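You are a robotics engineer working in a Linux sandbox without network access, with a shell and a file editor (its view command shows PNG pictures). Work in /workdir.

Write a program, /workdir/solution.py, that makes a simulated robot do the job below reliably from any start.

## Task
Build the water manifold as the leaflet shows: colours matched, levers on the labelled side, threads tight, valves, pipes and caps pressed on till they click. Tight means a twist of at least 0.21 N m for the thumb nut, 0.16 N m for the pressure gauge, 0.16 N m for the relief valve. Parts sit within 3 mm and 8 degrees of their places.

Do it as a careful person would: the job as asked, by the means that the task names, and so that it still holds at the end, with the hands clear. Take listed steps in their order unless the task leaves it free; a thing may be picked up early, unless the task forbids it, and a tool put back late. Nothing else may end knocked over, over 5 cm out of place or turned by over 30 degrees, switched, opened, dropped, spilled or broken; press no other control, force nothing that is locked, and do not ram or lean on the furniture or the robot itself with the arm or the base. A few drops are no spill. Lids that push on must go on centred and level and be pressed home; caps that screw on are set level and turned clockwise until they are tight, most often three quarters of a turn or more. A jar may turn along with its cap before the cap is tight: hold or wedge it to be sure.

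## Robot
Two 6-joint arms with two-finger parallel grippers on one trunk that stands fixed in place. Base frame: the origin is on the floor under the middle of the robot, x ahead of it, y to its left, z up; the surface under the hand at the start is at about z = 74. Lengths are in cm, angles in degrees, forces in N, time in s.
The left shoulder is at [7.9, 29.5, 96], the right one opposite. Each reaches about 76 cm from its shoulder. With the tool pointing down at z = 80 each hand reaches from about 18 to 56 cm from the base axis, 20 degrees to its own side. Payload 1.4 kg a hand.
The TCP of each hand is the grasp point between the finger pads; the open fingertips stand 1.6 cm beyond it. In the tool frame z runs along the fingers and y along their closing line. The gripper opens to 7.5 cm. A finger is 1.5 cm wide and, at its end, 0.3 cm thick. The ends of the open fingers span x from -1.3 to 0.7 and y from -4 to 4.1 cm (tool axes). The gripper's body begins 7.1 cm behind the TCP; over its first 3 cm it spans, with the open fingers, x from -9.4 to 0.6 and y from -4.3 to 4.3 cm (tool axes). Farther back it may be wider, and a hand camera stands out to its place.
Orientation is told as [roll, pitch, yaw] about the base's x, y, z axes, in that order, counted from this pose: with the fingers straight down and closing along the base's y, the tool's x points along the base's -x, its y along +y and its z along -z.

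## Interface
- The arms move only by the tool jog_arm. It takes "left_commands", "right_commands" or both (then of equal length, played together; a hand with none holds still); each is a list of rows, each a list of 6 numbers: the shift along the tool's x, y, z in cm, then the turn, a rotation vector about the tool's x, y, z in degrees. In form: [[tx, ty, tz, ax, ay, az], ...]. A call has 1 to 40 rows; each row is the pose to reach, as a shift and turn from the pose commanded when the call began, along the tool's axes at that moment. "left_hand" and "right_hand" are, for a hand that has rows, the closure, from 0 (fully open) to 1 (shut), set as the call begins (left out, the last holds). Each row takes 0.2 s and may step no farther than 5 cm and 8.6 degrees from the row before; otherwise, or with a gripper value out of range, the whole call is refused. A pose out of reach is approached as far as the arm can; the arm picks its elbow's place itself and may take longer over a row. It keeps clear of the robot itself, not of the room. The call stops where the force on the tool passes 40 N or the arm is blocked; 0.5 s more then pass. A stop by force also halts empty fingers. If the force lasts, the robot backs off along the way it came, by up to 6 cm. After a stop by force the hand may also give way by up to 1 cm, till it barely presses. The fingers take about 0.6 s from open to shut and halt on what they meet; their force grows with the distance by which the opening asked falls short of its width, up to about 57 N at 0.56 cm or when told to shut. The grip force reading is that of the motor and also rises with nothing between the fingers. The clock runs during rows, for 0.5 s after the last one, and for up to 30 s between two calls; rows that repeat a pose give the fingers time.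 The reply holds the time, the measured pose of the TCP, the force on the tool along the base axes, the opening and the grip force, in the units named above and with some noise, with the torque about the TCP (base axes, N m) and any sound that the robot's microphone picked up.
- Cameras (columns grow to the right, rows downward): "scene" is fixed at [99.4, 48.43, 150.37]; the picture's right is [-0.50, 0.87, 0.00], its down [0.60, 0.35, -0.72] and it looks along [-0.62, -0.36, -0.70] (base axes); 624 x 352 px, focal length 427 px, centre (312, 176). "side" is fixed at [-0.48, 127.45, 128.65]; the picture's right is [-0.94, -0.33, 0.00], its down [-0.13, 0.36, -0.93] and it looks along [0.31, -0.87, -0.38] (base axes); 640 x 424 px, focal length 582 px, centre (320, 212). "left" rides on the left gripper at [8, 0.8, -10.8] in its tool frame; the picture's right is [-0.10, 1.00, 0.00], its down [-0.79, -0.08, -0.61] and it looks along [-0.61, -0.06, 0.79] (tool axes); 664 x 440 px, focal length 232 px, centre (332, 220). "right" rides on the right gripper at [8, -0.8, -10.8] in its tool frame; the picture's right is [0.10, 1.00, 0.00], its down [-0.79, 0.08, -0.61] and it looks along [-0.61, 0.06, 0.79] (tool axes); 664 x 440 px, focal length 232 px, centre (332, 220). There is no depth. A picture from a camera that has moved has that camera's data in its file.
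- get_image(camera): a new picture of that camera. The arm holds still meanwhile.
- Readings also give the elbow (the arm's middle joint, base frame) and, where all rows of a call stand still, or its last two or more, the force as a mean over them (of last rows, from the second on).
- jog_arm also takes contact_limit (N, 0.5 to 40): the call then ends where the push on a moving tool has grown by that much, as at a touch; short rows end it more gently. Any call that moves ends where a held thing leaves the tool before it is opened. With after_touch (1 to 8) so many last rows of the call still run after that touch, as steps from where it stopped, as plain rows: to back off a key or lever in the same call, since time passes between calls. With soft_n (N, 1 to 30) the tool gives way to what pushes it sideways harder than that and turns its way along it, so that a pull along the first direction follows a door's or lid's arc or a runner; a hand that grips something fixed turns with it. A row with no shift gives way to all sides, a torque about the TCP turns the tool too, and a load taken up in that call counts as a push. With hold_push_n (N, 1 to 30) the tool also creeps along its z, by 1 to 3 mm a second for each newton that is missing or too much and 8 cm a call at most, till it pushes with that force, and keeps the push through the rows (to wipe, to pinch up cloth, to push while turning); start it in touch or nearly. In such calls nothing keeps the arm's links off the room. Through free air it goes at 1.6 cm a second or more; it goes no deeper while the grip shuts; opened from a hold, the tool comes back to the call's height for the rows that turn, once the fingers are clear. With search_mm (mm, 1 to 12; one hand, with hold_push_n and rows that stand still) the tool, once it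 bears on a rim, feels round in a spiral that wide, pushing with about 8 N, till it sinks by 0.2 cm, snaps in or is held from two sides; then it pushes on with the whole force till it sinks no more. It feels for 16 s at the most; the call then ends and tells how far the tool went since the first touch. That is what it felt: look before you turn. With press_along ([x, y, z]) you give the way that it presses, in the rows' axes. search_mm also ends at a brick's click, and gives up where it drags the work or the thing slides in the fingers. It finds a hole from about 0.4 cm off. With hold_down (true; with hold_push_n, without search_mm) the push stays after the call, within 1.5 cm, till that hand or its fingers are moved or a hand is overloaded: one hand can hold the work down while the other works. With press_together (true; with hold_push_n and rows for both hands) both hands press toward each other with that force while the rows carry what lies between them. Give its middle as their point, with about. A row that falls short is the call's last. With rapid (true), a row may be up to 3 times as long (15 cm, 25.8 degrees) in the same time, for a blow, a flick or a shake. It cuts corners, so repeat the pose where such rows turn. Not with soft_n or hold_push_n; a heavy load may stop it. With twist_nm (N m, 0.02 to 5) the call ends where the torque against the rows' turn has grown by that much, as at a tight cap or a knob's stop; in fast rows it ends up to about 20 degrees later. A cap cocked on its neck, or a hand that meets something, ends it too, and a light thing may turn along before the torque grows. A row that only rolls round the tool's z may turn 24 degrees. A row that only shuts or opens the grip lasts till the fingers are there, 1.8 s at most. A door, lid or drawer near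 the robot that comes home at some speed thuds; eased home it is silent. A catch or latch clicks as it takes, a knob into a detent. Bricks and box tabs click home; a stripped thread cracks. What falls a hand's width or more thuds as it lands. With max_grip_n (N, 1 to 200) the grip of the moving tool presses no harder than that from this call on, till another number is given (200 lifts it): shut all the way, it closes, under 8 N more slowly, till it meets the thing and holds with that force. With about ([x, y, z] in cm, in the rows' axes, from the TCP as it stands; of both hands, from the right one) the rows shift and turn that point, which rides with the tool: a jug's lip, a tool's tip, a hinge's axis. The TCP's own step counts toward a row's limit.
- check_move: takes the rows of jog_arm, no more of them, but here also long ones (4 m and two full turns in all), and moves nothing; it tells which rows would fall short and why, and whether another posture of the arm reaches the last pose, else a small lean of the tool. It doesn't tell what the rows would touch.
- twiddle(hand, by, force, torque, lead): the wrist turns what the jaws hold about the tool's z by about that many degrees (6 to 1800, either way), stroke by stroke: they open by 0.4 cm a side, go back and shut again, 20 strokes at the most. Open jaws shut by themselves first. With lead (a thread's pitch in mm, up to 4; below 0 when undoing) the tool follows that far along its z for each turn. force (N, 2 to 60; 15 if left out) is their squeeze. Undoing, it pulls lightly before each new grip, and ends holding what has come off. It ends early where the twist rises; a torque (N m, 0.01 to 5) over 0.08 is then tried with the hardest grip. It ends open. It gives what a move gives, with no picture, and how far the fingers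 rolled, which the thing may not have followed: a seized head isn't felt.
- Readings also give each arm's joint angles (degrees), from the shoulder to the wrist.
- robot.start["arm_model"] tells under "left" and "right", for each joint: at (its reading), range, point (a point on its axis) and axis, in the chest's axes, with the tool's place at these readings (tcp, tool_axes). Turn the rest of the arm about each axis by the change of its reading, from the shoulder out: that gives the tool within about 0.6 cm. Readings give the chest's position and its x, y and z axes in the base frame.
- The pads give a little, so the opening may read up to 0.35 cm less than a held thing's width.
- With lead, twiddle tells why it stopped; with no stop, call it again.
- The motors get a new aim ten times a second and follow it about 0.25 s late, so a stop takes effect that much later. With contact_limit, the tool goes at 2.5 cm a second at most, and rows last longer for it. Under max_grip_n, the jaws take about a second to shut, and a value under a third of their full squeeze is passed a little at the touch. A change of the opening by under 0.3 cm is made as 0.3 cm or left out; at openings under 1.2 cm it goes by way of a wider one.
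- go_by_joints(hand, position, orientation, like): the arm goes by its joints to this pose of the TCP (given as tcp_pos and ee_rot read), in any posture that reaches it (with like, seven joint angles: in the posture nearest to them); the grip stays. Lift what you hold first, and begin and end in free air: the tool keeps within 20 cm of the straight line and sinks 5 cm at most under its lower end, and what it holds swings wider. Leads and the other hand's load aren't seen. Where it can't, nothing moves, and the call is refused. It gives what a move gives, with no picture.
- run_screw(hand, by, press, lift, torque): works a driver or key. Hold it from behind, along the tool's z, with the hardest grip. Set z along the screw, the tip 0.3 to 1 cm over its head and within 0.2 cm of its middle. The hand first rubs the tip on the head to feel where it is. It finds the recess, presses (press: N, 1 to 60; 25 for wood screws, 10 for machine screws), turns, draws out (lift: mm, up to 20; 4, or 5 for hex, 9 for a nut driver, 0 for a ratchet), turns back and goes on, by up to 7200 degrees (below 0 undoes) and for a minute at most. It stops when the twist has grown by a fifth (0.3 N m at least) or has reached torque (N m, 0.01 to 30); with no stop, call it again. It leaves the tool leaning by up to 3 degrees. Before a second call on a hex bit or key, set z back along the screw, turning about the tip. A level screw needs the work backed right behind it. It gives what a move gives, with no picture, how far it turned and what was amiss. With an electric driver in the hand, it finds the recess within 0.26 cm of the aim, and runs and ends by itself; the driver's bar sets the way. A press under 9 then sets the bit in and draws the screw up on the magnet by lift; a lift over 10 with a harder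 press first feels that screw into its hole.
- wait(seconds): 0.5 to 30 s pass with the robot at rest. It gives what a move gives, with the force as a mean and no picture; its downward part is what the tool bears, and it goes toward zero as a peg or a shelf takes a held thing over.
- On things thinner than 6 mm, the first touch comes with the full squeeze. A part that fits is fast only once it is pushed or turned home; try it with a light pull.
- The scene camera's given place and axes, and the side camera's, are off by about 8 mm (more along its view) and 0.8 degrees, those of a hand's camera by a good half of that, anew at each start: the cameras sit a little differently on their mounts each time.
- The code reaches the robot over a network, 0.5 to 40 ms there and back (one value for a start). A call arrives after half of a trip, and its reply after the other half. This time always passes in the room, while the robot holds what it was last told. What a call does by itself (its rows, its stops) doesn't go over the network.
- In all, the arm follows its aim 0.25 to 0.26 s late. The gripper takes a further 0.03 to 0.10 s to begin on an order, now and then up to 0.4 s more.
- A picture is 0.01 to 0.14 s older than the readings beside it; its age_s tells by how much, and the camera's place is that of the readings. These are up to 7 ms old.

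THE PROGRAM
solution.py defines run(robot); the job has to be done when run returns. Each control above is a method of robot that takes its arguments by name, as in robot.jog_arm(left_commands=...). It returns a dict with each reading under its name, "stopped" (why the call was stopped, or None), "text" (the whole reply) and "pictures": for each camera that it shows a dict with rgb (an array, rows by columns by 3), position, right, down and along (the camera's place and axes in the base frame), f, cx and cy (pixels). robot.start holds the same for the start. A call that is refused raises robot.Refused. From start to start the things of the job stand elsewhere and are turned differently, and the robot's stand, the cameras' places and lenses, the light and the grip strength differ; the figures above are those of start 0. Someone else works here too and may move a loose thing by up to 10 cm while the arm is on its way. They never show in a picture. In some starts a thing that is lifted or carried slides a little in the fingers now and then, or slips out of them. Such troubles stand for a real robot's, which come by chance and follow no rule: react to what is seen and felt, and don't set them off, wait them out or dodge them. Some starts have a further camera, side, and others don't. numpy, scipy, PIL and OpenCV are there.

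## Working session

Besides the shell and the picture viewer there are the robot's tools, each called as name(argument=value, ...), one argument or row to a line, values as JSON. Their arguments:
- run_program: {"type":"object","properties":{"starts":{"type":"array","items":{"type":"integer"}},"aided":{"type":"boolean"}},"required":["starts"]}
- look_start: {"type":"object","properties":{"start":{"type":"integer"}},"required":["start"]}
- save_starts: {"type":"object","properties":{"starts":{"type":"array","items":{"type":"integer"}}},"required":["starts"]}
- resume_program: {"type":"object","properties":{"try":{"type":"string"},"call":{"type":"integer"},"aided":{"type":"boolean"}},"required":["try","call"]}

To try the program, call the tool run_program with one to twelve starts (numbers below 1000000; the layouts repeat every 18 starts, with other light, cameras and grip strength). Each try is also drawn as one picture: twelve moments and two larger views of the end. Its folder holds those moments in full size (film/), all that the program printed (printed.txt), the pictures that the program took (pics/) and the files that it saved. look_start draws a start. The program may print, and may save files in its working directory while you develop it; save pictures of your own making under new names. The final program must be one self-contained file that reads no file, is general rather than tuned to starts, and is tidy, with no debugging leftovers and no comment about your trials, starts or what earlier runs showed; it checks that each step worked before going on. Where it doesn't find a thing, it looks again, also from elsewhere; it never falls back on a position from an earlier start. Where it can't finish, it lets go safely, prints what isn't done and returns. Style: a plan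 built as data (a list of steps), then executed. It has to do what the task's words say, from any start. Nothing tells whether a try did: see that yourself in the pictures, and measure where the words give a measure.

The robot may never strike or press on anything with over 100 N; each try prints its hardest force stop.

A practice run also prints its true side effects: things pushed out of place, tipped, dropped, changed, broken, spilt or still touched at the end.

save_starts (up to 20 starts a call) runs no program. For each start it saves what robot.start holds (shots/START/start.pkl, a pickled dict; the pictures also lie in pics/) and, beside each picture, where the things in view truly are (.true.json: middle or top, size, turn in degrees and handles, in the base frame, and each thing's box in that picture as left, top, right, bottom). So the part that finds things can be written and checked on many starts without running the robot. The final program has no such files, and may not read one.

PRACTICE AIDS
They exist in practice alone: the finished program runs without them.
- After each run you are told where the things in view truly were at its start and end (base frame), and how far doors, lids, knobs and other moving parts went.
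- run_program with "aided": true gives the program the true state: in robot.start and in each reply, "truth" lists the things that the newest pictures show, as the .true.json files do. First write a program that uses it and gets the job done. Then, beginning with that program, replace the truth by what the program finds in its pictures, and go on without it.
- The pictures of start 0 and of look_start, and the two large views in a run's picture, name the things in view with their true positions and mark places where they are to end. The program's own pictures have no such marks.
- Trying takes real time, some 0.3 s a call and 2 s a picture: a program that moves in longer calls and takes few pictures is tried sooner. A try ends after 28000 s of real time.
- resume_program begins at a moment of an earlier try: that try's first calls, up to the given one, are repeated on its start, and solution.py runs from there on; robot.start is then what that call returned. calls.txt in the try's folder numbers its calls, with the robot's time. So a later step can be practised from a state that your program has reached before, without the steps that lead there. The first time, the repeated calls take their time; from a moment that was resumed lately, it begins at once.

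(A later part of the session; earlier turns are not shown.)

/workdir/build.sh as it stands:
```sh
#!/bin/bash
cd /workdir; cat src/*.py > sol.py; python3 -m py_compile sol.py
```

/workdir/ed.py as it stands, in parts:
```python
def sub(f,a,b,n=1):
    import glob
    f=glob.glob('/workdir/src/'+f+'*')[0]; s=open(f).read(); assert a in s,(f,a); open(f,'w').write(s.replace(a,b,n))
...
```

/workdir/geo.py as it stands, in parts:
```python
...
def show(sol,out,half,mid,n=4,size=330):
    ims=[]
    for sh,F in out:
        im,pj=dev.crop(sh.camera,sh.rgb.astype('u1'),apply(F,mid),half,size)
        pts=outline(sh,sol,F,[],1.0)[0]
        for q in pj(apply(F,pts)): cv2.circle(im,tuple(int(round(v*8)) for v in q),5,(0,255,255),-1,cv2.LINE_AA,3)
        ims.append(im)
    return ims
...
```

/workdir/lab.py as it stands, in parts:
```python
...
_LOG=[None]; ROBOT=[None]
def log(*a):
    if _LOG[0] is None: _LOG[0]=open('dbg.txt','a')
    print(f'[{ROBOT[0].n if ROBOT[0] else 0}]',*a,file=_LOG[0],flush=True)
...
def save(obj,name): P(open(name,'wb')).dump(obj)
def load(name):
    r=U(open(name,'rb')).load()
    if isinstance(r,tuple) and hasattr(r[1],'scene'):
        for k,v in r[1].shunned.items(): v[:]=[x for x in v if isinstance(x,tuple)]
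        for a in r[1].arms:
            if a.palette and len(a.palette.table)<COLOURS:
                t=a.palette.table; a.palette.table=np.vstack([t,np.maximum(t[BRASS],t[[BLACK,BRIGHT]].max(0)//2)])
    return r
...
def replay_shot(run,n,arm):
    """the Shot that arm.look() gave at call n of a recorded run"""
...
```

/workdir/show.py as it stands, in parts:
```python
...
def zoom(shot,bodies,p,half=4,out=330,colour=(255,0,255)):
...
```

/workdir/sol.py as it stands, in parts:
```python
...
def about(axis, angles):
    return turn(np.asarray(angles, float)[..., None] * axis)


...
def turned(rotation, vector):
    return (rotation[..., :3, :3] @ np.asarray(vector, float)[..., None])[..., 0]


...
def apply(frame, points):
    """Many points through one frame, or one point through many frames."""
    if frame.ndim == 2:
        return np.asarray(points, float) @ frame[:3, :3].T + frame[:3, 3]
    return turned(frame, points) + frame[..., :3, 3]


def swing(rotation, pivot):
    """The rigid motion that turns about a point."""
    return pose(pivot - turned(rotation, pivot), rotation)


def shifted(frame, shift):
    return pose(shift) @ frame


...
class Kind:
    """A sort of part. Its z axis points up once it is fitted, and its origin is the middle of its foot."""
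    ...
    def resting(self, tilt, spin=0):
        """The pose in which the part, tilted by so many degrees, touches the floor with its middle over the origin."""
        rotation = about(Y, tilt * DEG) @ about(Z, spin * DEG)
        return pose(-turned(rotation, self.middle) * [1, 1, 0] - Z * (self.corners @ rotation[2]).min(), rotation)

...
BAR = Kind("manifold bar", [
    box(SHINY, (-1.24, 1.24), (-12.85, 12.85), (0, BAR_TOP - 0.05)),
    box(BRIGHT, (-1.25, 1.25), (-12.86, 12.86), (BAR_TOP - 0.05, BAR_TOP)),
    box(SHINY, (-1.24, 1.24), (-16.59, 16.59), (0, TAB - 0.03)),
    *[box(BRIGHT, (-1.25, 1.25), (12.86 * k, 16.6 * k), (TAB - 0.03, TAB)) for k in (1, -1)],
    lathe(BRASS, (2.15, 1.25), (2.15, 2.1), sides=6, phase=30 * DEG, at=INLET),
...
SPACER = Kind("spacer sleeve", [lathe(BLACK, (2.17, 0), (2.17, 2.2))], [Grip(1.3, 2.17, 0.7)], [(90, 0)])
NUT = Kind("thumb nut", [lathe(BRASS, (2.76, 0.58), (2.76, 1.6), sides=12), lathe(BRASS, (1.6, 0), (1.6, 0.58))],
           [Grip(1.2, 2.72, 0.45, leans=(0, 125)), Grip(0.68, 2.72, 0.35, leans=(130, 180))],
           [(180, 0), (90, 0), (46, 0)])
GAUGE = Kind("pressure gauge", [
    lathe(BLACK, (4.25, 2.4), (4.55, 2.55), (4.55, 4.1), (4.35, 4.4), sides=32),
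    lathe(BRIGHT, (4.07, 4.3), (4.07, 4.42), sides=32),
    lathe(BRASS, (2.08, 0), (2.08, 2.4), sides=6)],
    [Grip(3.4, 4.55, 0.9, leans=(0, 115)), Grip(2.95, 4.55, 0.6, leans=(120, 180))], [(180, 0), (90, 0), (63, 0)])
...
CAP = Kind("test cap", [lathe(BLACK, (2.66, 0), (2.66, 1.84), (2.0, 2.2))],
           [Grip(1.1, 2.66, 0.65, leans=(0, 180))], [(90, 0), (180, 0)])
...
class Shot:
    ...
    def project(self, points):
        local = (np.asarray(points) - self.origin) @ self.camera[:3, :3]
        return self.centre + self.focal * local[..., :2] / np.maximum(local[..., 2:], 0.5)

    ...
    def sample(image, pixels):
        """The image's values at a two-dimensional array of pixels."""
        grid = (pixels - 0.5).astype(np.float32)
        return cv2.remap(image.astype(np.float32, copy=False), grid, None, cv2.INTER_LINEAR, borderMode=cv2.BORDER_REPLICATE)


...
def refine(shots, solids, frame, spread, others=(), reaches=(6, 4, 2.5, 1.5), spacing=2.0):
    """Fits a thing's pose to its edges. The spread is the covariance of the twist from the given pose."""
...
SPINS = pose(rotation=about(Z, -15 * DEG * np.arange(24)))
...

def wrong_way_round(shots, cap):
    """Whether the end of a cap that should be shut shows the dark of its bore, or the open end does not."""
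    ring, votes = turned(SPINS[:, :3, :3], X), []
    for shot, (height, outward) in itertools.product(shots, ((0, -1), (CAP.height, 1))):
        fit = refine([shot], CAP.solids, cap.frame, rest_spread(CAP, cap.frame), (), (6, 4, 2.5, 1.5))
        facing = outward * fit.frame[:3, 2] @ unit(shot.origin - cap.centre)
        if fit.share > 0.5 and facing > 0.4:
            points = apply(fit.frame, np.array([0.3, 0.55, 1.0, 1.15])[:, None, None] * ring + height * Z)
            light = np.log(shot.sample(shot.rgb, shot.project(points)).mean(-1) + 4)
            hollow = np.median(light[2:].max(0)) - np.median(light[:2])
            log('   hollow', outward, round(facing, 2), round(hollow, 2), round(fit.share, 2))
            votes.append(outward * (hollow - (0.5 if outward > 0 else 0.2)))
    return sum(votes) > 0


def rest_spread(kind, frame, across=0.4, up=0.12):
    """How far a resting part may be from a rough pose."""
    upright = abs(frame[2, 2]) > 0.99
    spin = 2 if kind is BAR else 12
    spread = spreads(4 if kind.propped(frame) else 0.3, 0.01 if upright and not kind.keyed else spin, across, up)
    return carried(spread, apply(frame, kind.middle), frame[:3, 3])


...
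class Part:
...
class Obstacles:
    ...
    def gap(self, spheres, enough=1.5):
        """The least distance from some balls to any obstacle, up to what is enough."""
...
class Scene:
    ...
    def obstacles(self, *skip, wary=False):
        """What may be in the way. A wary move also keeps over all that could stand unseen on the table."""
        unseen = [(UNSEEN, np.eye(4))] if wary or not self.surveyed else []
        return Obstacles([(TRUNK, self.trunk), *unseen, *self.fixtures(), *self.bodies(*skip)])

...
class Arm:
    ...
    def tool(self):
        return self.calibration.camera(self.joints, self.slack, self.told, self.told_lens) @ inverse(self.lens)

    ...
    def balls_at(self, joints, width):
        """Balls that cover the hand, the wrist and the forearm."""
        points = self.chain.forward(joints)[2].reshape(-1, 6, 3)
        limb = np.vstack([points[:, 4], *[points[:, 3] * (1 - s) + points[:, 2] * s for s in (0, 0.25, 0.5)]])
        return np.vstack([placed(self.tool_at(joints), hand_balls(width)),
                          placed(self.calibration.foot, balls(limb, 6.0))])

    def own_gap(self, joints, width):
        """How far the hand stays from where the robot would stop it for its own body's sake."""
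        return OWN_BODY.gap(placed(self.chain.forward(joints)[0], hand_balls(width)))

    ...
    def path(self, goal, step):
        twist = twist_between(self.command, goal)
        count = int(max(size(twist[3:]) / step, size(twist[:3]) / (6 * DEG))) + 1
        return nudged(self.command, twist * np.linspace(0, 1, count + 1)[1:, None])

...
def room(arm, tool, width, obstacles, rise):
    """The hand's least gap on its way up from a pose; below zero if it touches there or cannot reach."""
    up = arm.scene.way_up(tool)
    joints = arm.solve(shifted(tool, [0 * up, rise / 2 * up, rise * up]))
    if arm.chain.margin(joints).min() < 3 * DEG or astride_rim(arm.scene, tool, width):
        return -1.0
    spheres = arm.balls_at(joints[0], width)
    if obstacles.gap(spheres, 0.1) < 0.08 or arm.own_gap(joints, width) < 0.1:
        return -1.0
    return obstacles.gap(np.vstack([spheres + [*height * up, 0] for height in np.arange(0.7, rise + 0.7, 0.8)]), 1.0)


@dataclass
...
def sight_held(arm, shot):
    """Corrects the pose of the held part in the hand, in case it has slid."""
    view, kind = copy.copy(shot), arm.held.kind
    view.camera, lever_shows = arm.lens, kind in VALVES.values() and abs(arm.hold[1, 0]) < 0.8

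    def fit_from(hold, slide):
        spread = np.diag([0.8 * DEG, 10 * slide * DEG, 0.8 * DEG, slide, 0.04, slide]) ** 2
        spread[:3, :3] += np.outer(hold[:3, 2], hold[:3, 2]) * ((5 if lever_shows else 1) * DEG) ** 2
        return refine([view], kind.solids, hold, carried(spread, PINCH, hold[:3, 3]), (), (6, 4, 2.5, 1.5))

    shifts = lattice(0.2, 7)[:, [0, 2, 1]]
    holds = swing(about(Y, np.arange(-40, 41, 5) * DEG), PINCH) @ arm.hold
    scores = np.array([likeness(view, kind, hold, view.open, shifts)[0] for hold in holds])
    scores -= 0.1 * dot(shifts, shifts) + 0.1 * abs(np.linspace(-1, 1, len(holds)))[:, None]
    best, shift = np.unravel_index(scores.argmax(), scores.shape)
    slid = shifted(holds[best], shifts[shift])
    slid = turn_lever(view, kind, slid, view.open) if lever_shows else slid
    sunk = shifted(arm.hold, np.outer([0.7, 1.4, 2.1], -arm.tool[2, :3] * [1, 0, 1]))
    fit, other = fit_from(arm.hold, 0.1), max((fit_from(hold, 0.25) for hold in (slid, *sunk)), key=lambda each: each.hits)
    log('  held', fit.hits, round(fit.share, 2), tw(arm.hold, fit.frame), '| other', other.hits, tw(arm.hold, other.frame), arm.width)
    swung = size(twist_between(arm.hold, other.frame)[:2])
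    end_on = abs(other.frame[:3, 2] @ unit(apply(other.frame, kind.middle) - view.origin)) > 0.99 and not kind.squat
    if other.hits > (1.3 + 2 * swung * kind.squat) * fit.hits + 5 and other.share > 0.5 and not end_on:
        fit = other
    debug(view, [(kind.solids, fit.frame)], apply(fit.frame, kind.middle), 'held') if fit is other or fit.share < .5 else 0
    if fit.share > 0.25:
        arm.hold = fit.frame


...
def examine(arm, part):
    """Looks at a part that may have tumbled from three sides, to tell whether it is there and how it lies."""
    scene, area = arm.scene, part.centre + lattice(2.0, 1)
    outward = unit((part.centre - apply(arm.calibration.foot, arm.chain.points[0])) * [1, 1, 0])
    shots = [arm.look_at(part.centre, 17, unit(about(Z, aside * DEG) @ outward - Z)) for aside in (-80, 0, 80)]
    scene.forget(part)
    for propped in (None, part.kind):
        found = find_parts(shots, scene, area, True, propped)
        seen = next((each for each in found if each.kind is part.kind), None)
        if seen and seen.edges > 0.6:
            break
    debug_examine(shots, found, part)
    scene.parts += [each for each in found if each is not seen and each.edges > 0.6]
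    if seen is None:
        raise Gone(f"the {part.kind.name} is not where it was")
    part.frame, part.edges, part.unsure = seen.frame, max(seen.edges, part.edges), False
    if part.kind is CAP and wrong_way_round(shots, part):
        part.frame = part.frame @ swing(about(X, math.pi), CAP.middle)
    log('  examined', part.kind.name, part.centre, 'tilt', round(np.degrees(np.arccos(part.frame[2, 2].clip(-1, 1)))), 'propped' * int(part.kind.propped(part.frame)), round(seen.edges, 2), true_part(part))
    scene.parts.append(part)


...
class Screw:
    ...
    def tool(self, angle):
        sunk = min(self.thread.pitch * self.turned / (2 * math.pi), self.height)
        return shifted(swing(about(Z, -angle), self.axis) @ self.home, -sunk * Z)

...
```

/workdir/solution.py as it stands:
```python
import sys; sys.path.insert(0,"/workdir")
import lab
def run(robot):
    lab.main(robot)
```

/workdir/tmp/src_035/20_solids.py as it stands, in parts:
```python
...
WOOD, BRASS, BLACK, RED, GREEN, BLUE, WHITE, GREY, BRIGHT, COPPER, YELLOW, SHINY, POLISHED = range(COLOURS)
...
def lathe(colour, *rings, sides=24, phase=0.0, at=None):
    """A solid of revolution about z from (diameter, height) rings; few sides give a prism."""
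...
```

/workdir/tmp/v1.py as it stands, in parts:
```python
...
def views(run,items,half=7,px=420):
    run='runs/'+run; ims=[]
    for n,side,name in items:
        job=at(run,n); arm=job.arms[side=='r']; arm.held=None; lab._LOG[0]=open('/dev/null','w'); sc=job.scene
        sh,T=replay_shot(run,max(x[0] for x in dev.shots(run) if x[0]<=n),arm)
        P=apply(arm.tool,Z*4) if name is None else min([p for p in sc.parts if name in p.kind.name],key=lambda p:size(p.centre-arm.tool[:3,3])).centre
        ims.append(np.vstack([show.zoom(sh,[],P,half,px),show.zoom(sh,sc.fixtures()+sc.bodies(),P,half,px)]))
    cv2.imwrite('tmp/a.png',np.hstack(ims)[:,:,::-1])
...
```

```bash
cd /workdir && grep -H "examined thumb nut" runs/0[23]*/dbg.txt | sed 's/runs.//; s/.dbg.txt//' | awk '{$1=$1};1' | cut -c1-130; grep -n "def sample" -B2 -A8 src/30_vision.py
```

```text
030_start54:[162] examined thumb nut [29.19 38.32 75.1 ] tilt 0 TRUE [30.1, 38.1, 75.2] tilt 0
030_start54:[438] examined thumb nut [37.83 4.79 75.34] tilt 90 TRUE [36.8, 3.9, 75.3] tilt 90
030_start54:[479] examined thumb nut [ 38.68 -29.6 75.09] tilt 180 TRUE [36.1, -30.3, 75.2] tilt 180
030_start54:[518] examined thumb nut [36.44 17.81 75.3 ] tilt 90 TRUE [36.3, 17.3, 75.3] tilt 90
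030_start54:[560] examined thumb nut [35.01 33.08 75.25] tilt 0 TRUE [35.9, 32.6, 75.5] tilt 47
030_start58:[161] examined thumb nut [29.24 33.89 75.14] tilt 0 TRUE [32.1, 34.0, 75.2] tilt 0
030_start58:[381] examined thumb nut [29.02 -4.24 74.8 ] tilt 180
030_start58:[421] examined thumb nut [31.58 -5.25 75.32] tilt 90 TRUE [30.2, -5.3, 75.2] tilt 51
030_start58:[458] examined thumb nut [32.61 7.78 75.78] tilt 180 TRUE [32.3, 7.8, 75.7] tilt 0
030_start58:[495] examined thumb nut [32.98 7.37 76.11] tilt 90 TRUE [32.7, 7.2, 76.2] tilt 90
030_start58:[535] examined thumb nut [32. 8.36 75.75] tilt 0 TRUE [32.0, 8.0, 76.0] tilt 47
030_start65:[158] examined thumb nut [32.78 36.11 75.32] tilt 46 TRUE [33.8, 36.4, 75.2] tilt 0
030_start65:[199] examined thumb nut [38.04 39.8 75.17] tilt 0 TRUE [39.3, 39.8, 75.2] tilt 0
030_start65:[633] examined thumb nut [44.86 -2.53 75.18] tilt 46 TRUE [44.7, -2.8, 75.1] tilt 45
030_start69:[738] examined thumb nut [28.33 -6.65 74.69] tilt 0 TRUE [28.2, -7.0, 74.8] tilt 0
032_start92:[1614] examined thumb nut [36. 23.83 74.76] tilt 180 0.89 TRUE [36.7, 24.6, 74.8] tilt 180
032_start92:[1662] examined thumb nut [33.5 28.38 75.68] tilt 88 0.45 TRUE [34.3, 29.3, 76.2] tilt 180
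032_start92:[1704] examined thumb nut [34.24 33.49 75.17] tilt 180 0.88 TRUE [35.7, 34.1, 75.2] tilt 180
032_start95:[597] examined thumb nut [24.06 58.75 74.91] tilt 180 0.95 TRUE [23.6, 56.5, 74.8] tilt 180
032_start95:[700] examined thumb nut [23.88 57.53 74.87] tilt 180 0.94 TRUE [23.5, 55.3, 74.8] tilt 180
032_start95:[735] examined thumb nut [28. 10.89 75.33] tilt 90 0.86 TRUE [27.8, 8.8, 75.3] tilt 90
032_start95:[776] examined thumb nut [32.04 10.81 76.17] tilt 90 0.56 TRUE [32.0, 9.0, 76.0] tilt 47
033_start110:[1044] examined thumb nut [39.59 33.61 75.53] tilt 46 0.63 TRUE [40.4, 35.2, 75.5] tilt 53
033_start110:[1093] examined thumb nut [33.48 25.65 75.43] tilt 90 0.79 TRUE [34.2, 27.5, 75.3] tilt 90
033_start110:[1118] examined thumb nut [34.04 25.25 75.11] tilt 84 0.58 TRUE [34.2, 27.5, 75.3] tilt 90
033_start110:[1144] examined thumb nut [33.69 25.67 75.16] tilt 91 0.91 TRUE [34.2, 27.5, 75.3] tilt 90
033_start110:[1188] examined thumb nut [35.22 16.42 74.98] tilt 46 0.79 TRUE [35.6, 18.2, 75.1] tilt 47
034_start127:[789] examined thumb nut [29.85 -2.63 75. ] tilt 46 0.6 TRUE [28.8, -1.1, 75.1] tilt 47
034_start127:[813] examined thumb nut [29.21 -2.98 75.11] tilt 46 0.63 TRUE [28.8, -1.1, 75.1] tilt 47
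036_start147:[300] examined thumb nut [28.65 21.38 75.47] tilt 180 0.71 TRUE [29.0, 20.4, 75.2] tilt 0
036_start147:[343] examined thumb nut [ 24.85 -13.95 75.32] tilt 90 0.9 TRUE [24.9, -15.1, 75.3] tilt 90
036_start147:[387] examined thumb nut [24.07 4.27 74.85] tilt 46 0.88 TRUE [24.4, 3.2, 75.1] tilt 47
036_start147:[462] examined thumb nut [43.05 4.57 75.02] tilt 180 0.7 TRUE [43.5, 3.6, 74.8] tilt 0
036_start147:[501] examined thumb nut [ 25.17 -13.67 75.3 ] tilt 90 0.9 TRUE [25.3, -14.8, 75.3] tilt 90
99-
100-    @staticmethod
101:    def sample(image, pixels):
102-        """The image's values at a two-dimensional array of pixels."""
103-        grid = (pixels - 0.5).astype(np.float32)
104-        return cv2.remap(image.astype(np.float32, copy=False), grid, None, cv2.INTER_LINEAR, borderMode=cv2.BORDER_REPLICATE)
105-
106-
107-def wood_colour(shots):
108-    """The usual colour of the table before the robot."""
109-    points = np.c_[tuple(combinations(np.arange(24, 52, 0.5), np.arange(-45, 45, 0.5), [TABLE]))]
```

```bash
cd /workdir && cat > tmp/nu.py <<'E'
import sys; sys.path.insert(0,'/workdir')
from lab import *
import lab,glob,re,dev,cv2,show
lab._LOG[0]=open('/dev/null','w')
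data=[]
for run in sorted(glob.glob('/workdir/runs/03[0-6]_start*')):
    if not os.path.exists(run+'/dbg.txt'): continue
    for l in open(run+'/dbg.txt'):
        m=re.match(r'\[(\d+)\] +examined thumb nut \[(.*?)\] tilt (\d+).*TRUE .* tilt (\d+)',l)
        if not m or int(m[3]) not in (0,180) : continue
        n=int(m[1]); cks=sorted(int(c[3:-4]) for c in os.listdir(run) if c.startswith('ck_'))
        if not cks: print('no ck',run); continue
        try: job=load(f'{run}/ck_{max([c for c in cks if c<n] or cks[:1])}.pkl')[1]
        except Exception as e: print(run,e); continue
        S=[(k,cam) for k,cam,p,l_ in dev.shots(run) if k<=n][-3:]
        shots=[replay_shot(run,k,[a for a in job.arms if a.side==cam][0])[0] for k,cam in S]
        c=np.array(m[2].split(),float); R=NUT.resting(int(m[3])); fr=shifted(R,c-apply(R,NUT.middle))
        data.append((run[-12:],n,int(m[3]),int(m[4]),shots,fr))
save(data,'/workdir/tmp/nuts.pkl'); print(len(data))
E
./py tmp/nu.py; cat > tmp/nu2.py <<'E'
import sys; sys.path.insert(0,'/workdir')
from lab import *
import lab,cv2,show
data=load('/workdir/tmp/nuts.pkl')
def on_collar(shots,nut):
    votes=[]; ims=[]
    for shot in shots:
        fit=refine([shot],NUT.solids[:1],nut.frame,rest_spread(NUT,nut.frame),(),(8,6,4,2.5,1.5))
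        face=apply(fit.frame,Z*1.09)+Z*.51
        light=np.log(shot.sample(shot.rgb,shot.project(face+np.array([0,.58])[:,None,None]*Z+.2*turned(SPINS[:,:3,:3],X))).mean(-1)+4).mean(1)
        votes.append((round(fit.share,2),round(float(light[0]-light[1]),2)))
        ims.append(show.zoom(shot,[(NUT.solids[:1],fit.frame)],nut.centre,2.5,130))
    return votes,np.hstack(ims)
rows=[]
for run,n,t,tt,shots,fr in data:
    v,im=on_collar(shots,Part(NUT,fr)); print(run,n,'seen',t,'true',tt,v); rows.append(im)
rows+=[0*rows[0]]*(-len(rows)%3)
cv2.imwrite('/workdir/tmp/b.png',np.vstack([np.hstack(rows[i:i+3]) for i in range(0,len(rows),3)])[:,:,::-1])
E
./py tmp/nu2.py
```

```text
Traceback (most recent call last):
  File "/workdir/tmp/nu.py", line 15, in <module>
    S=[(k,cam) for k,cam,p,l_ in dev.shots(run) if k<=n][-3:]
                                 ~~~~~~~~~^^^^^
  File "/workdir/dev.py", line 35, in shots
    p=dict(p); p['path']=files[cam].pop(0); p['truth']=r.get('truth'); out.append((n,cam,p,last))
                         ~~~~~^^^^^
KeyError: 'scene'
Traceback (most recent call last):
  File "/workdir/tmp/nu2.py", line 4, in <module>
    data=load('/workdir/tmp/nuts.pkl')
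  File "/workdir/lab.py", line 20, in load
    r=U(open(name,'rb')).load()
        ~~~~^^^^^^^^^^^
FileNotFoundError: [Errno 2] No such file or directory: '/workdir/tmp/nuts.pkl'
```

```bash
cd /workdir && sed -n 20,45p dev.py; for r in runs/03[0-6]_start*; do echo -n "$(basename $r):$(ls $r/pics 2>/dev/null | wc -l) "; done
```

```text
    while len(ims)%n: ims.append(ims[0]*0)
    cv2.imwrite(path,np.vstack([np.hstack(ims[i:i+n]) for i in range(0,len(ims),n)])[:,:,::-1])
def shots(run):
    """(call no, camera, picture, last readings) of every picture in a recorded run"""
    import rec
    out=[];last=None
    import glob,os
    files={}
    for f in sorted(glob.glob(run+'/pics/*.png'),key=lambda f:int(os.path.basename(f).split('_')[0])):
        files.setdefault(os.path.basename(f)[:-4].split('_')[1],[]).append(f)
    for cam in files:
        k=sum(cam in r['pictures'] for n,name,kw,r in rec.load(run)); files[cam]=files[cam][-k:] if k else []
    for n,name,kw,r in rec.load(run):
        if 'left_tcp_pos' in r: last=r
        for cam,p in r['pictures'].items():
            p=dict(p); p['path']=files[cam].pop(0); p['truth']=r.get('truth'); out.append((n,cam,p,last))
    return out
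def rgb(p): return cv2.imread(p['path'])[:,:,::-1].copy()
def crop(cam,rgb_,p,half=3.6,out=380,f=232.4):
    """view of point p re-rendered by a virtual camera that looks straight at it, z up; half = half width in cm"""
    o=cam[:3,3]; d=np.array(p)-o; dist=np.linalg.norm(d); z=d/dist; x=np.cross(z,[0,0,1]); x/=np.linalg.norm(x); y=np.cross(z,x)
    V=np.eye(4); V[:3,:3]=np.c_[x,y,z]; V[:3,3]=o; F=out/2/half*dist
    u,v=np.meshgrid(np.arange(out)+.5-out/2,np.arange(out)+.5-out/2); r=np.dstack([u/F,v/F,np.ones_like(u)])@(cam[:3,:3].T@V[:3,:3]).T
    im=cv2.remap(rgb_,(332-.5+f*r[...,0]/r[...,2]).astype('f4'),(220-.5+f*r[...,1]/r[...,2]).astype('f4'),cv2.INTER_CUBIC)
    def pj(P):
        Q=(np.atleast_2d(P)-o)@V[:3,:3]; return out/2-.5+F*Q[:,:2]/Q[:,2:]
030_start52:0 030_start53:0 030_start54:0 030_start55:0 030_start56:0 030_start57:0 030_start58:0 030_start59:0 030_start61:0 030_start63:0 030_start65:0 030_start69:0 031_start73:0 031_start75:0 031_start77:0 031_start78:0 031_start79:0 031_start81:0 031_start82:0 031_start83:0 031_start84:0 031_start86:0 031_start87:0 031_start89:0 032_start101:136 032_start103:432 032_start104:460 032_start90:480 032_start91:412 032_start92:722 032_start93:420 032_start94:530 032_start95:806 032_start96:474 032_start97:478 032_start98:460 033_start105:934 033_start106:1418 033_start107:550 033_start108:446 033_start109:510 033_start110:742 033_start111:418 033_start112:792 033_start115:460 033_start116:470 033_start117:434 033_start119:450 034_start120:462 034_start121:476 034_start122:732 034_start123:518 034_start124:712 034_start125:454 034_start126:440 034_start127:576 034_start128:538 034_start129:374 034_start130:460 034_start131:456 035_start132:420 035_start133:470 035_start134:418 035_start135:520 036_start136:494 036_start137:460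 036_start138:410 036_start139:434 036_start140:466 036_start141:518 036_start142:390 036_start143:506 036_start144:472 036_start145:410 036_start146:450 036_start147:490 
```

```bash
cd /workdir && sed -i 's/03\[0-6\]_start/03[2-6]_start/' tmp/nu.py && ./py tmp/nu.py && ./py tmp/nu2.py
```

```text
6
/032_start92 1614 seen 180 true 180 [(0.81, 1.87), (0.72, 1.39), (0.83, 1.5)]
/032_start92 1704 seen 180 true 180 [(0.86, 1.79), (0.82, 0.68), (0.87, 1.51)]
/032_start95 597 seen 180 true 180 [(0.86, 1.0), (0.97, 0.59), (0.83, 1.12)]
/032_start95 700 seen 180 true 180 [(0.83, 1.11), (0.94, 0.69), (0.89, 1.17)]
036_start147 300 seen 180 true 0 [(0.54, -1.37), (0.94, -0.14), (0.96, -0.89)]
036_start147 462 seen 180 true 0 [(0.7, -1.67), (0.94, -1.47), (0.86, -1.31)]
```

```bash
cd /workdir && ./py - <<'E'
from ed import *
sub('35','def wrong_way_round(shots, cap):','def cap_is_reversed(shots, cap):')
sub('35','''def rest_spread(kind, frame''','''def nut_is_reversed(shots, nut):
    """Whether the dark of a level nut's bore belies its pose: upside down, it lies a collar's height over the disc."""
    ring, higher = 0.2 * turned(SPINS[:, :3, :3], X), 0.0
    for shot in shots:
        fit = refine([shot], NUT.solids[:1], nut.frame, rest_spread(NUT, nut.frame), (), (8, 6, 4, 2.5, 1.5))
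        face = apply(fit.frame, NUT.solids[0].centre) + Z * (NUT.height - NUT_COLLAR) / 2
        points = face + np.outer([0, NUT_COLLAR], Z)[:, None] + ring
        light = np.log(shot.sample(shot.rgb, shot.project(points)).mean(-1) + 4).mean(1)
        higher += (light[0] - light[1]) * (fit.share > 0.5)
    return abs(nut.frame[2, 2]) > 0.99 and higher * nut.frame[2, 2] > 0.5


def rest_spread(kind, frame''')
sub('25','''NUT = Kind("thumb nut", [lathe(BRASS, (2.76, 0.58), (2.76, 1.6), sides=12), lathe(BRASS, (1.6, 0), (1.6, 0.58))],''',
'''NUT_COLLAR = 0.58
NUT = Kind("thumb nut", [lathe(BRASS, (2.76, NUT_COLLAR), (2.76, 1.6), sides=12),
                         lathe(BRASS, (1.6, 0), (1.6, NUT_COLLAR))],''')
sub('80','''    if part.kind is CAP and wrong_way_round(shots, part):
        part.frame = part.frame @ swing(about(X, math.pi), CAP.middle)''','''    if part.kind is CAP and cap_is_reversed(shots, part) or part.kind is NUT and nut_is_reversed(shots, part):
        part.frame = part.frame @ swing(about(X, math.pi), part.kind.middle)''')
sub('80','''    sunk = shifted(arm.hold, np.outer([0.7, 1.4, 2.1], -arm.tool[2, :3] * [1, 0, 1]))
''','''    sunk = [] if kind.height < 3 else shifted(arm.hold, np.outer([0.7, 1.4, 2.1], -arm.tool[2, :3] * [1, 0, 1]))
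''')
sub('70','''    spheres = arm.balls_at(joints[0], width)
    if obstacles.gap(spheres, 0.1) < 0.08 or arm.own_gap(joints, width) < 0.1:
        return -1.0
    return obstacles.gap(np.vstack([spheres + [*height * up, 0] for height in np.arange(0.7, rise + 0.7, 0.8)]), 1.0)
''','''    spheres = arm.balls_at(joints[0], width)
    if obstacles.gap(spheres, 0.1) < 0.08 or (own := arm.own_gap(joints, width)) < 0.1:
        return -1.0
    swept = np.vstack([spheres + [*height * up, 0] for height in np.arange(0.7, rise + 0.7, 0.8)])
    return min(obstacles.gap(swept, 1.0), 0.15 + 0.6 * own)
''')
E
./build.sh; grep -n "centre" src/20_solids.py; ./py - <<'E'
from lab import *
for run,n,t,tt,shots,fr in load('/workdir/tmp/nuts.pkl'):
    p=Part(NUT,fr); a=nut_is_reversed(shots,p); p.frame=p.frame@swing(about(X,math.pi),NUT.middle); print(run,n,t,tt,a,nut_is_reversed(shots,p))
print(NUT.solids[0].centre,BAR.height,GAUGE.height,BAR.squat,GAUGE.squat)
E
W=190 ./lg 036_start143 1835 1910 "grep -v step\|press" | cut -c1-170 | head -40; W=190 ./lg 036_start144 1868 1905 "grep -v step\|press" | cut -c1-170 | head -22; ./py tmp/z2.py 036_start143:1839 036_start144:1874 2>&1 | tail -1; ls runs/036_start143/z_18* runs/036_start144/z_18*
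```

```text
14:        self.centre = self.corners.mean(0)
15:        self.reach = np.linalg.norm(self.corners - self.centre, axis=1).max()
61:            towards = solid.centre - start
/032_start92 1614 180 180 False True
/032_start92 1704 180 180 False True
/032_start95 597 180 180 False True
/032_start95 700 180 180 False True
036_start147 300 180 0 True False
036_start147 462 180 0 True False
[-0.   -0.    1.09] 4.3 4.42 True True
[1837] inspect [62, 62, 20] 69 [0.29 0.23 0. 0.03 -0.01 0.01] T(-0.1 -2.2 15.0 t0 y-27)
[1837] checkpoint == cap 4 sim 2519.6
[1837] carry test cap [45.51 -42.69 75.53] 1.0 r w2.66 -10>-10
[1840] track test cap 0.95 0.97 63 [0.01 -0.03 0. -0.04 -0.19 0.01]
[1840] track test cap 0.95 0.95 62 [0.01 -0.03 0. -0.04 -0.2 0. ]
[1847] track test cap 0.93 0.77 105 [0. 0.02 -0. 0.05 0.03 0.04]
[1847] track test cap 0.93 0.77 105 [0. 0.01 -0. 0.05 0.03 0.04]
[1852] held up [-5.8 0.8 12.1] [-1.03 0.52 -2.24]
[1853] down [0.52 1.53 -0.61 -0.81 0.36 -0.99] open 5.27 F[-1. 2. 1.]
[1853] TROUBLE cap 4 the fingers do not get down to the test cap 
[1855] checkpoint == cap 4 sim 2540.8
[1864] found test cap [45.41 -42.68 75.62] 1.0 0.89 0.81
[1864] hollow 1 0.69 -0.08 0.88
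[1864] hollow 1 0.69 -0.1 0.83
[1864] hollow 1 0.69 -0.02 0.72
[1864] examined test cap [45.41 -42.68 75.62] tilt 0 0.81 TRUE [40.4, -3.2, 90.1] tilt 0
[1864] carry test cap [45.41 -42.68 75.62] 1.0 r w2.66 -15>-15
[1867] track test cap 0.72 0.76 50 [-0.01 -0. 0. -0.06 0.03 -0. ]
[1867] track test cap 0.72 0.76 50 [-0.01 -0. 0. -0.06 0.05 -0.02]
[1871] track test cap 0.76 0.74 103 [0. -0.02 0. 0.03 -0.01 -0.01]
[1871] track test cap 0.76 0.75 104 [0. -0.01 0. 0.03 0. -0.03]
[1876] held up [0.3 1.2 13.8] [-0.63 0.08 -2.5 ]
[1877] down [0.38 1.37 -0.81 -0.77 0.2 -1.43] open 5.27 F[-3. 1. 0.]
[1877] TROUBLE cap 4 the fingers do not get down to the test cap 
[1879] checkpoint == cap 4 sim 2567.6
[1888] found test cap [45.44 -42.68 75.63] 1.0 0.88 0.84
[1888] hollow 1 0.68 -0.03 0.9
[1888] hollow 1 0.68 -0.06 0.89
[1888] hollow 1 0.69 -0.07 0.75
[1888] examined test cap [45.44 -42.68 75.63] tilt 0 0.84 TRUE [40.4, -3.2, 90.1] tilt 0
[1888] carry test cap [45.44 -42.68 75.63] 1.0 r w2.66 -10>-10
[1891] track test cap 0.93 0.83 55 [-0. -0.01 0. 0.15 -0.13 -0.08]
[1891] track test cap 0.93 0.83 55 [0. -0.01 0. 0.15 -0.13 -0.08]
[1896] track test cap 0.87 0.84 116 [0.01 -0.01 0. 0.02 0.02 0.1 ]
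[1896] track test cap 0.87 0.85 117 [0.01 -0.01 0. 0.03 0.02 0.09]
[1905] down [0.01 0.11 0.25 -0.09 0.05 -0.07] open 4.47 F[5. -2. -1.]
[1906] shut 2.56 2.66 [0.02 0.11 0.13 0.02 0.01 0.12]
[1910] held 46 1.0 [-0.03 0.11 0.01 0.06 -0. 0.01] | other 46 [-0.01 0.43 -0.01 0.03 -0. 0.07] 2.56
[1873] inspect [64, 29, 22] 72 [0.28 0.44 -0. 0.03 -0.01 -0.01] T(-0.1 -2.2 15.0 t0 y-41)
[1873] checkpoint == cap 4 sim 2567.7
[1873] carry test cap [32.33 -38.37 75.74] 1.0 r w2.66 -20>-20
[1876] track test cap 0.94 0.85 61 [0. -0. 0. -0.01 -0.04 -0.33]
[1876] track test cap 0.94 0.86 62 [0. -0.01 0. -0.02 -0.03 -0.31]
[1883] track test cap 0.97 0.69 102 [-0. -0.01 -0. 0.08 0.02 0. ]
[1883] track test cap 0.97 0.69 102 [-0. -0.01 -0. 0.08 0.02 0. ]
[1886] held up [-1.5 3. 18.8] [-0.46 0.17 -0.73]
[1887] down [0.41 0.14 -1.31 -0.31 0.31 -0.59] open 3.87 F[-1. 2. 3.]
[1887] TROUBLE cap 4 the fingers do not get down to the test cap 
[1889] checkpoint == cap 4 sim 2586.7
[1898] found test cap [32.16 -38.83 75.45] 1.0 0.83 0.83
[1898] hollow 1 0.67 0.02 0.91
[1898] hollow 1 0.9 -0.09 0.81
[1898] hollow 1 0.69 -0.0 0.78
[1898] examined test cap [32.16 -38.83 75.45] tilt 0 0.83 TRUE [45.4, 1.8, 90.1] tilt 0
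[1898] carry test cap [32.16 -38.83 75.5 ] 1.0 r w2.66 -20>-20
[1901] track test cap 0.96 0.96 69 [0.01 -0.01 -0. 0.06 -0.05 -0.07]
[1901] track test cap 0.96 0.96 69 [0.01 -0.01 -0. 0.06 -0.05 -0.07]

runs/036_start143/z_1813.png
runs/036_start143/z_1837.png
runs/036_start143/z_1840.png
runs/036_start143/z_1864.png
runs/036_start143/z_1867.png
runs/036_start143/z_1888.png
runs/036_start143/z_1891.png
runs/036_start144/z_1800.png
runs/036_start144/z_1827.png
runs/036_start144/z_1830.png
runs/036_start144/z_1848.png
runs/036_start144/z_1873.png
runs/036_start144/z_1876.png
runs/036_start144/z_1898.png
```

```bash
cd /workdir; ./build.sh; ./py mk.py; wc -l final.py; timeout 500 ./py tmp/smoke.py 77 2>&1 | tail -8
```

```text
unused arg strain arm
unused arg strain point
unused arg fasten arm
unused arg fasten fresh
unused arg fasten arm
unused arg fasten fresh
unused arg strain arm
unused arg strain point
undefined set()
2841 lines; long: []
2840 final.py
lever check at valve 1 688 903
pipe 1 913 1165
cap 1 1050 1312
last lever check at valve 1: the blue lever valve had to be turned by 9 degrees
last lever check at valve 3: the white lever valve had to be turned by 9 degrees
last lever check at valve 1 1128 1447
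27
[35.55 10.9 ] ['r w2.34 50>50', 'r w2.34 -55>-55', 'r w2.34 -55>-55', 'l w2.34 -55>-55']
```

```bash
cd /workdir; cp final.py solution.py; cp final.py tmp/final037.py; rm -rf tmp/src_037; cp -r src tmp/src_037; diff tmp/final035.py final.py | head -300
```

```text
297c297,299
< NUT = Kind("thumb nut", [lathe(BRASS, (2.76, 0.58), (2.76, 1.6), sides=12), lathe(BRASS, (1.6, 0), (1.6, 0.58))],
---
> NUT_COLLAR = 0.58
> NUT = Kind("thumb nut", [lathe(BRASS, (2.76, NUT_COLLAR), (2.76, 1.6), sides=12),
>                          lathe(BRASS, (1.6, 0), (1.6, NUT_COLLAR))],
898c900
< def wrong_way_round(shots, cap):
---
> def cap_is_reversed(shots, cap):
911a914,925
> def nut_is_reversed(shots, nut):
>     """Whether the dark of a level nut's bore belies its pose: upside down, it lies a collar's height over the disc."""
>     ring, higher = 0.2 * turned(SPINS[:, :3, :3], X), 0.0
>     for shot in shots:
>         fit = refine([shot], NUT.solids[:1], nut.frame, rest_spread(NUT, nut.frame), (), (8, 6, 4, 2.5, 1.5))
>         face = apply(fit.frame, NUT.solids[0].centre) + Z * (NUT.height - NUT_COLLAR) / 2
>         points = face + np.outer([0, NUT_COLLAR], Z)[:, None] + ring
>         light = np.log(shot.sample(shot.rgb, shot.project(points)).mean(-1) + 4).mean(1)
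>         higher += (light[0] - light[1]) * (fit.share > 0.5)
>     return abs(nut.frame[2, 2]) > 0.99 and higher * nut.frame[2, 2] > 0.5
> 
> 
1767c1781
<     if obstacles.gap(spheres, 0.1) < 0.08 or arm.own_gap(joints, width) < 0.1:
---
>     if obstacles.gap(spheres, 0.1) < 0.08 or (own := arm.own_gap(joints, width)) < 0.1:
1769c1783,1784
<     return obstacles.gap(np.vstack([spheres + [*height * up, 0] for height in np.arange(0.7, rise + 0.7, 0.8)]), 1.0)
---
>     swept = np.vstack([spheres + [*height * up, 0] for height in np.arange(0.7, rise + 0.7, 0.8)])
>     return min(obstacles.gap(swept, 1.0), 0.15 + 0.6 * own)
2078c2093
<     sunk = shifted(arm.hold, np.outer([0.7, 1.4, 2.1], -arm.tool[2, :3] * [1, 0, 1]))
---
>     sunk = [] if kind.height < 3 else shifted(arm.hold, np.outer([0.7, 1.4, 2.1], -arm.tool[2, :3] * [1, 0, 1]))
2209,2210c2224,2225
<     if part.kind is CAP and wrong_way_round(shots, part):
<         part.frame = part.frame @ swing(about(X, math.pi), CAP.middle)
---
>     if part.kind is CAP and cap_is_reversed(shots, part) or part.kind is NUT and nut_is_reversed(shots, part):
>         part.frame = part.frame @ swing(about(X, math.pi), part.kind.middle)
2580c2595
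<     [LeverCheck(f"last lever check at {valve.name}", valve, 7 * DEG) for valve in VALVE_STEP],
---
>     [LeverCheck(f"last lever check at {valve.name}", valve, 6 * DEG) for valve in VALVE_STEP],
```

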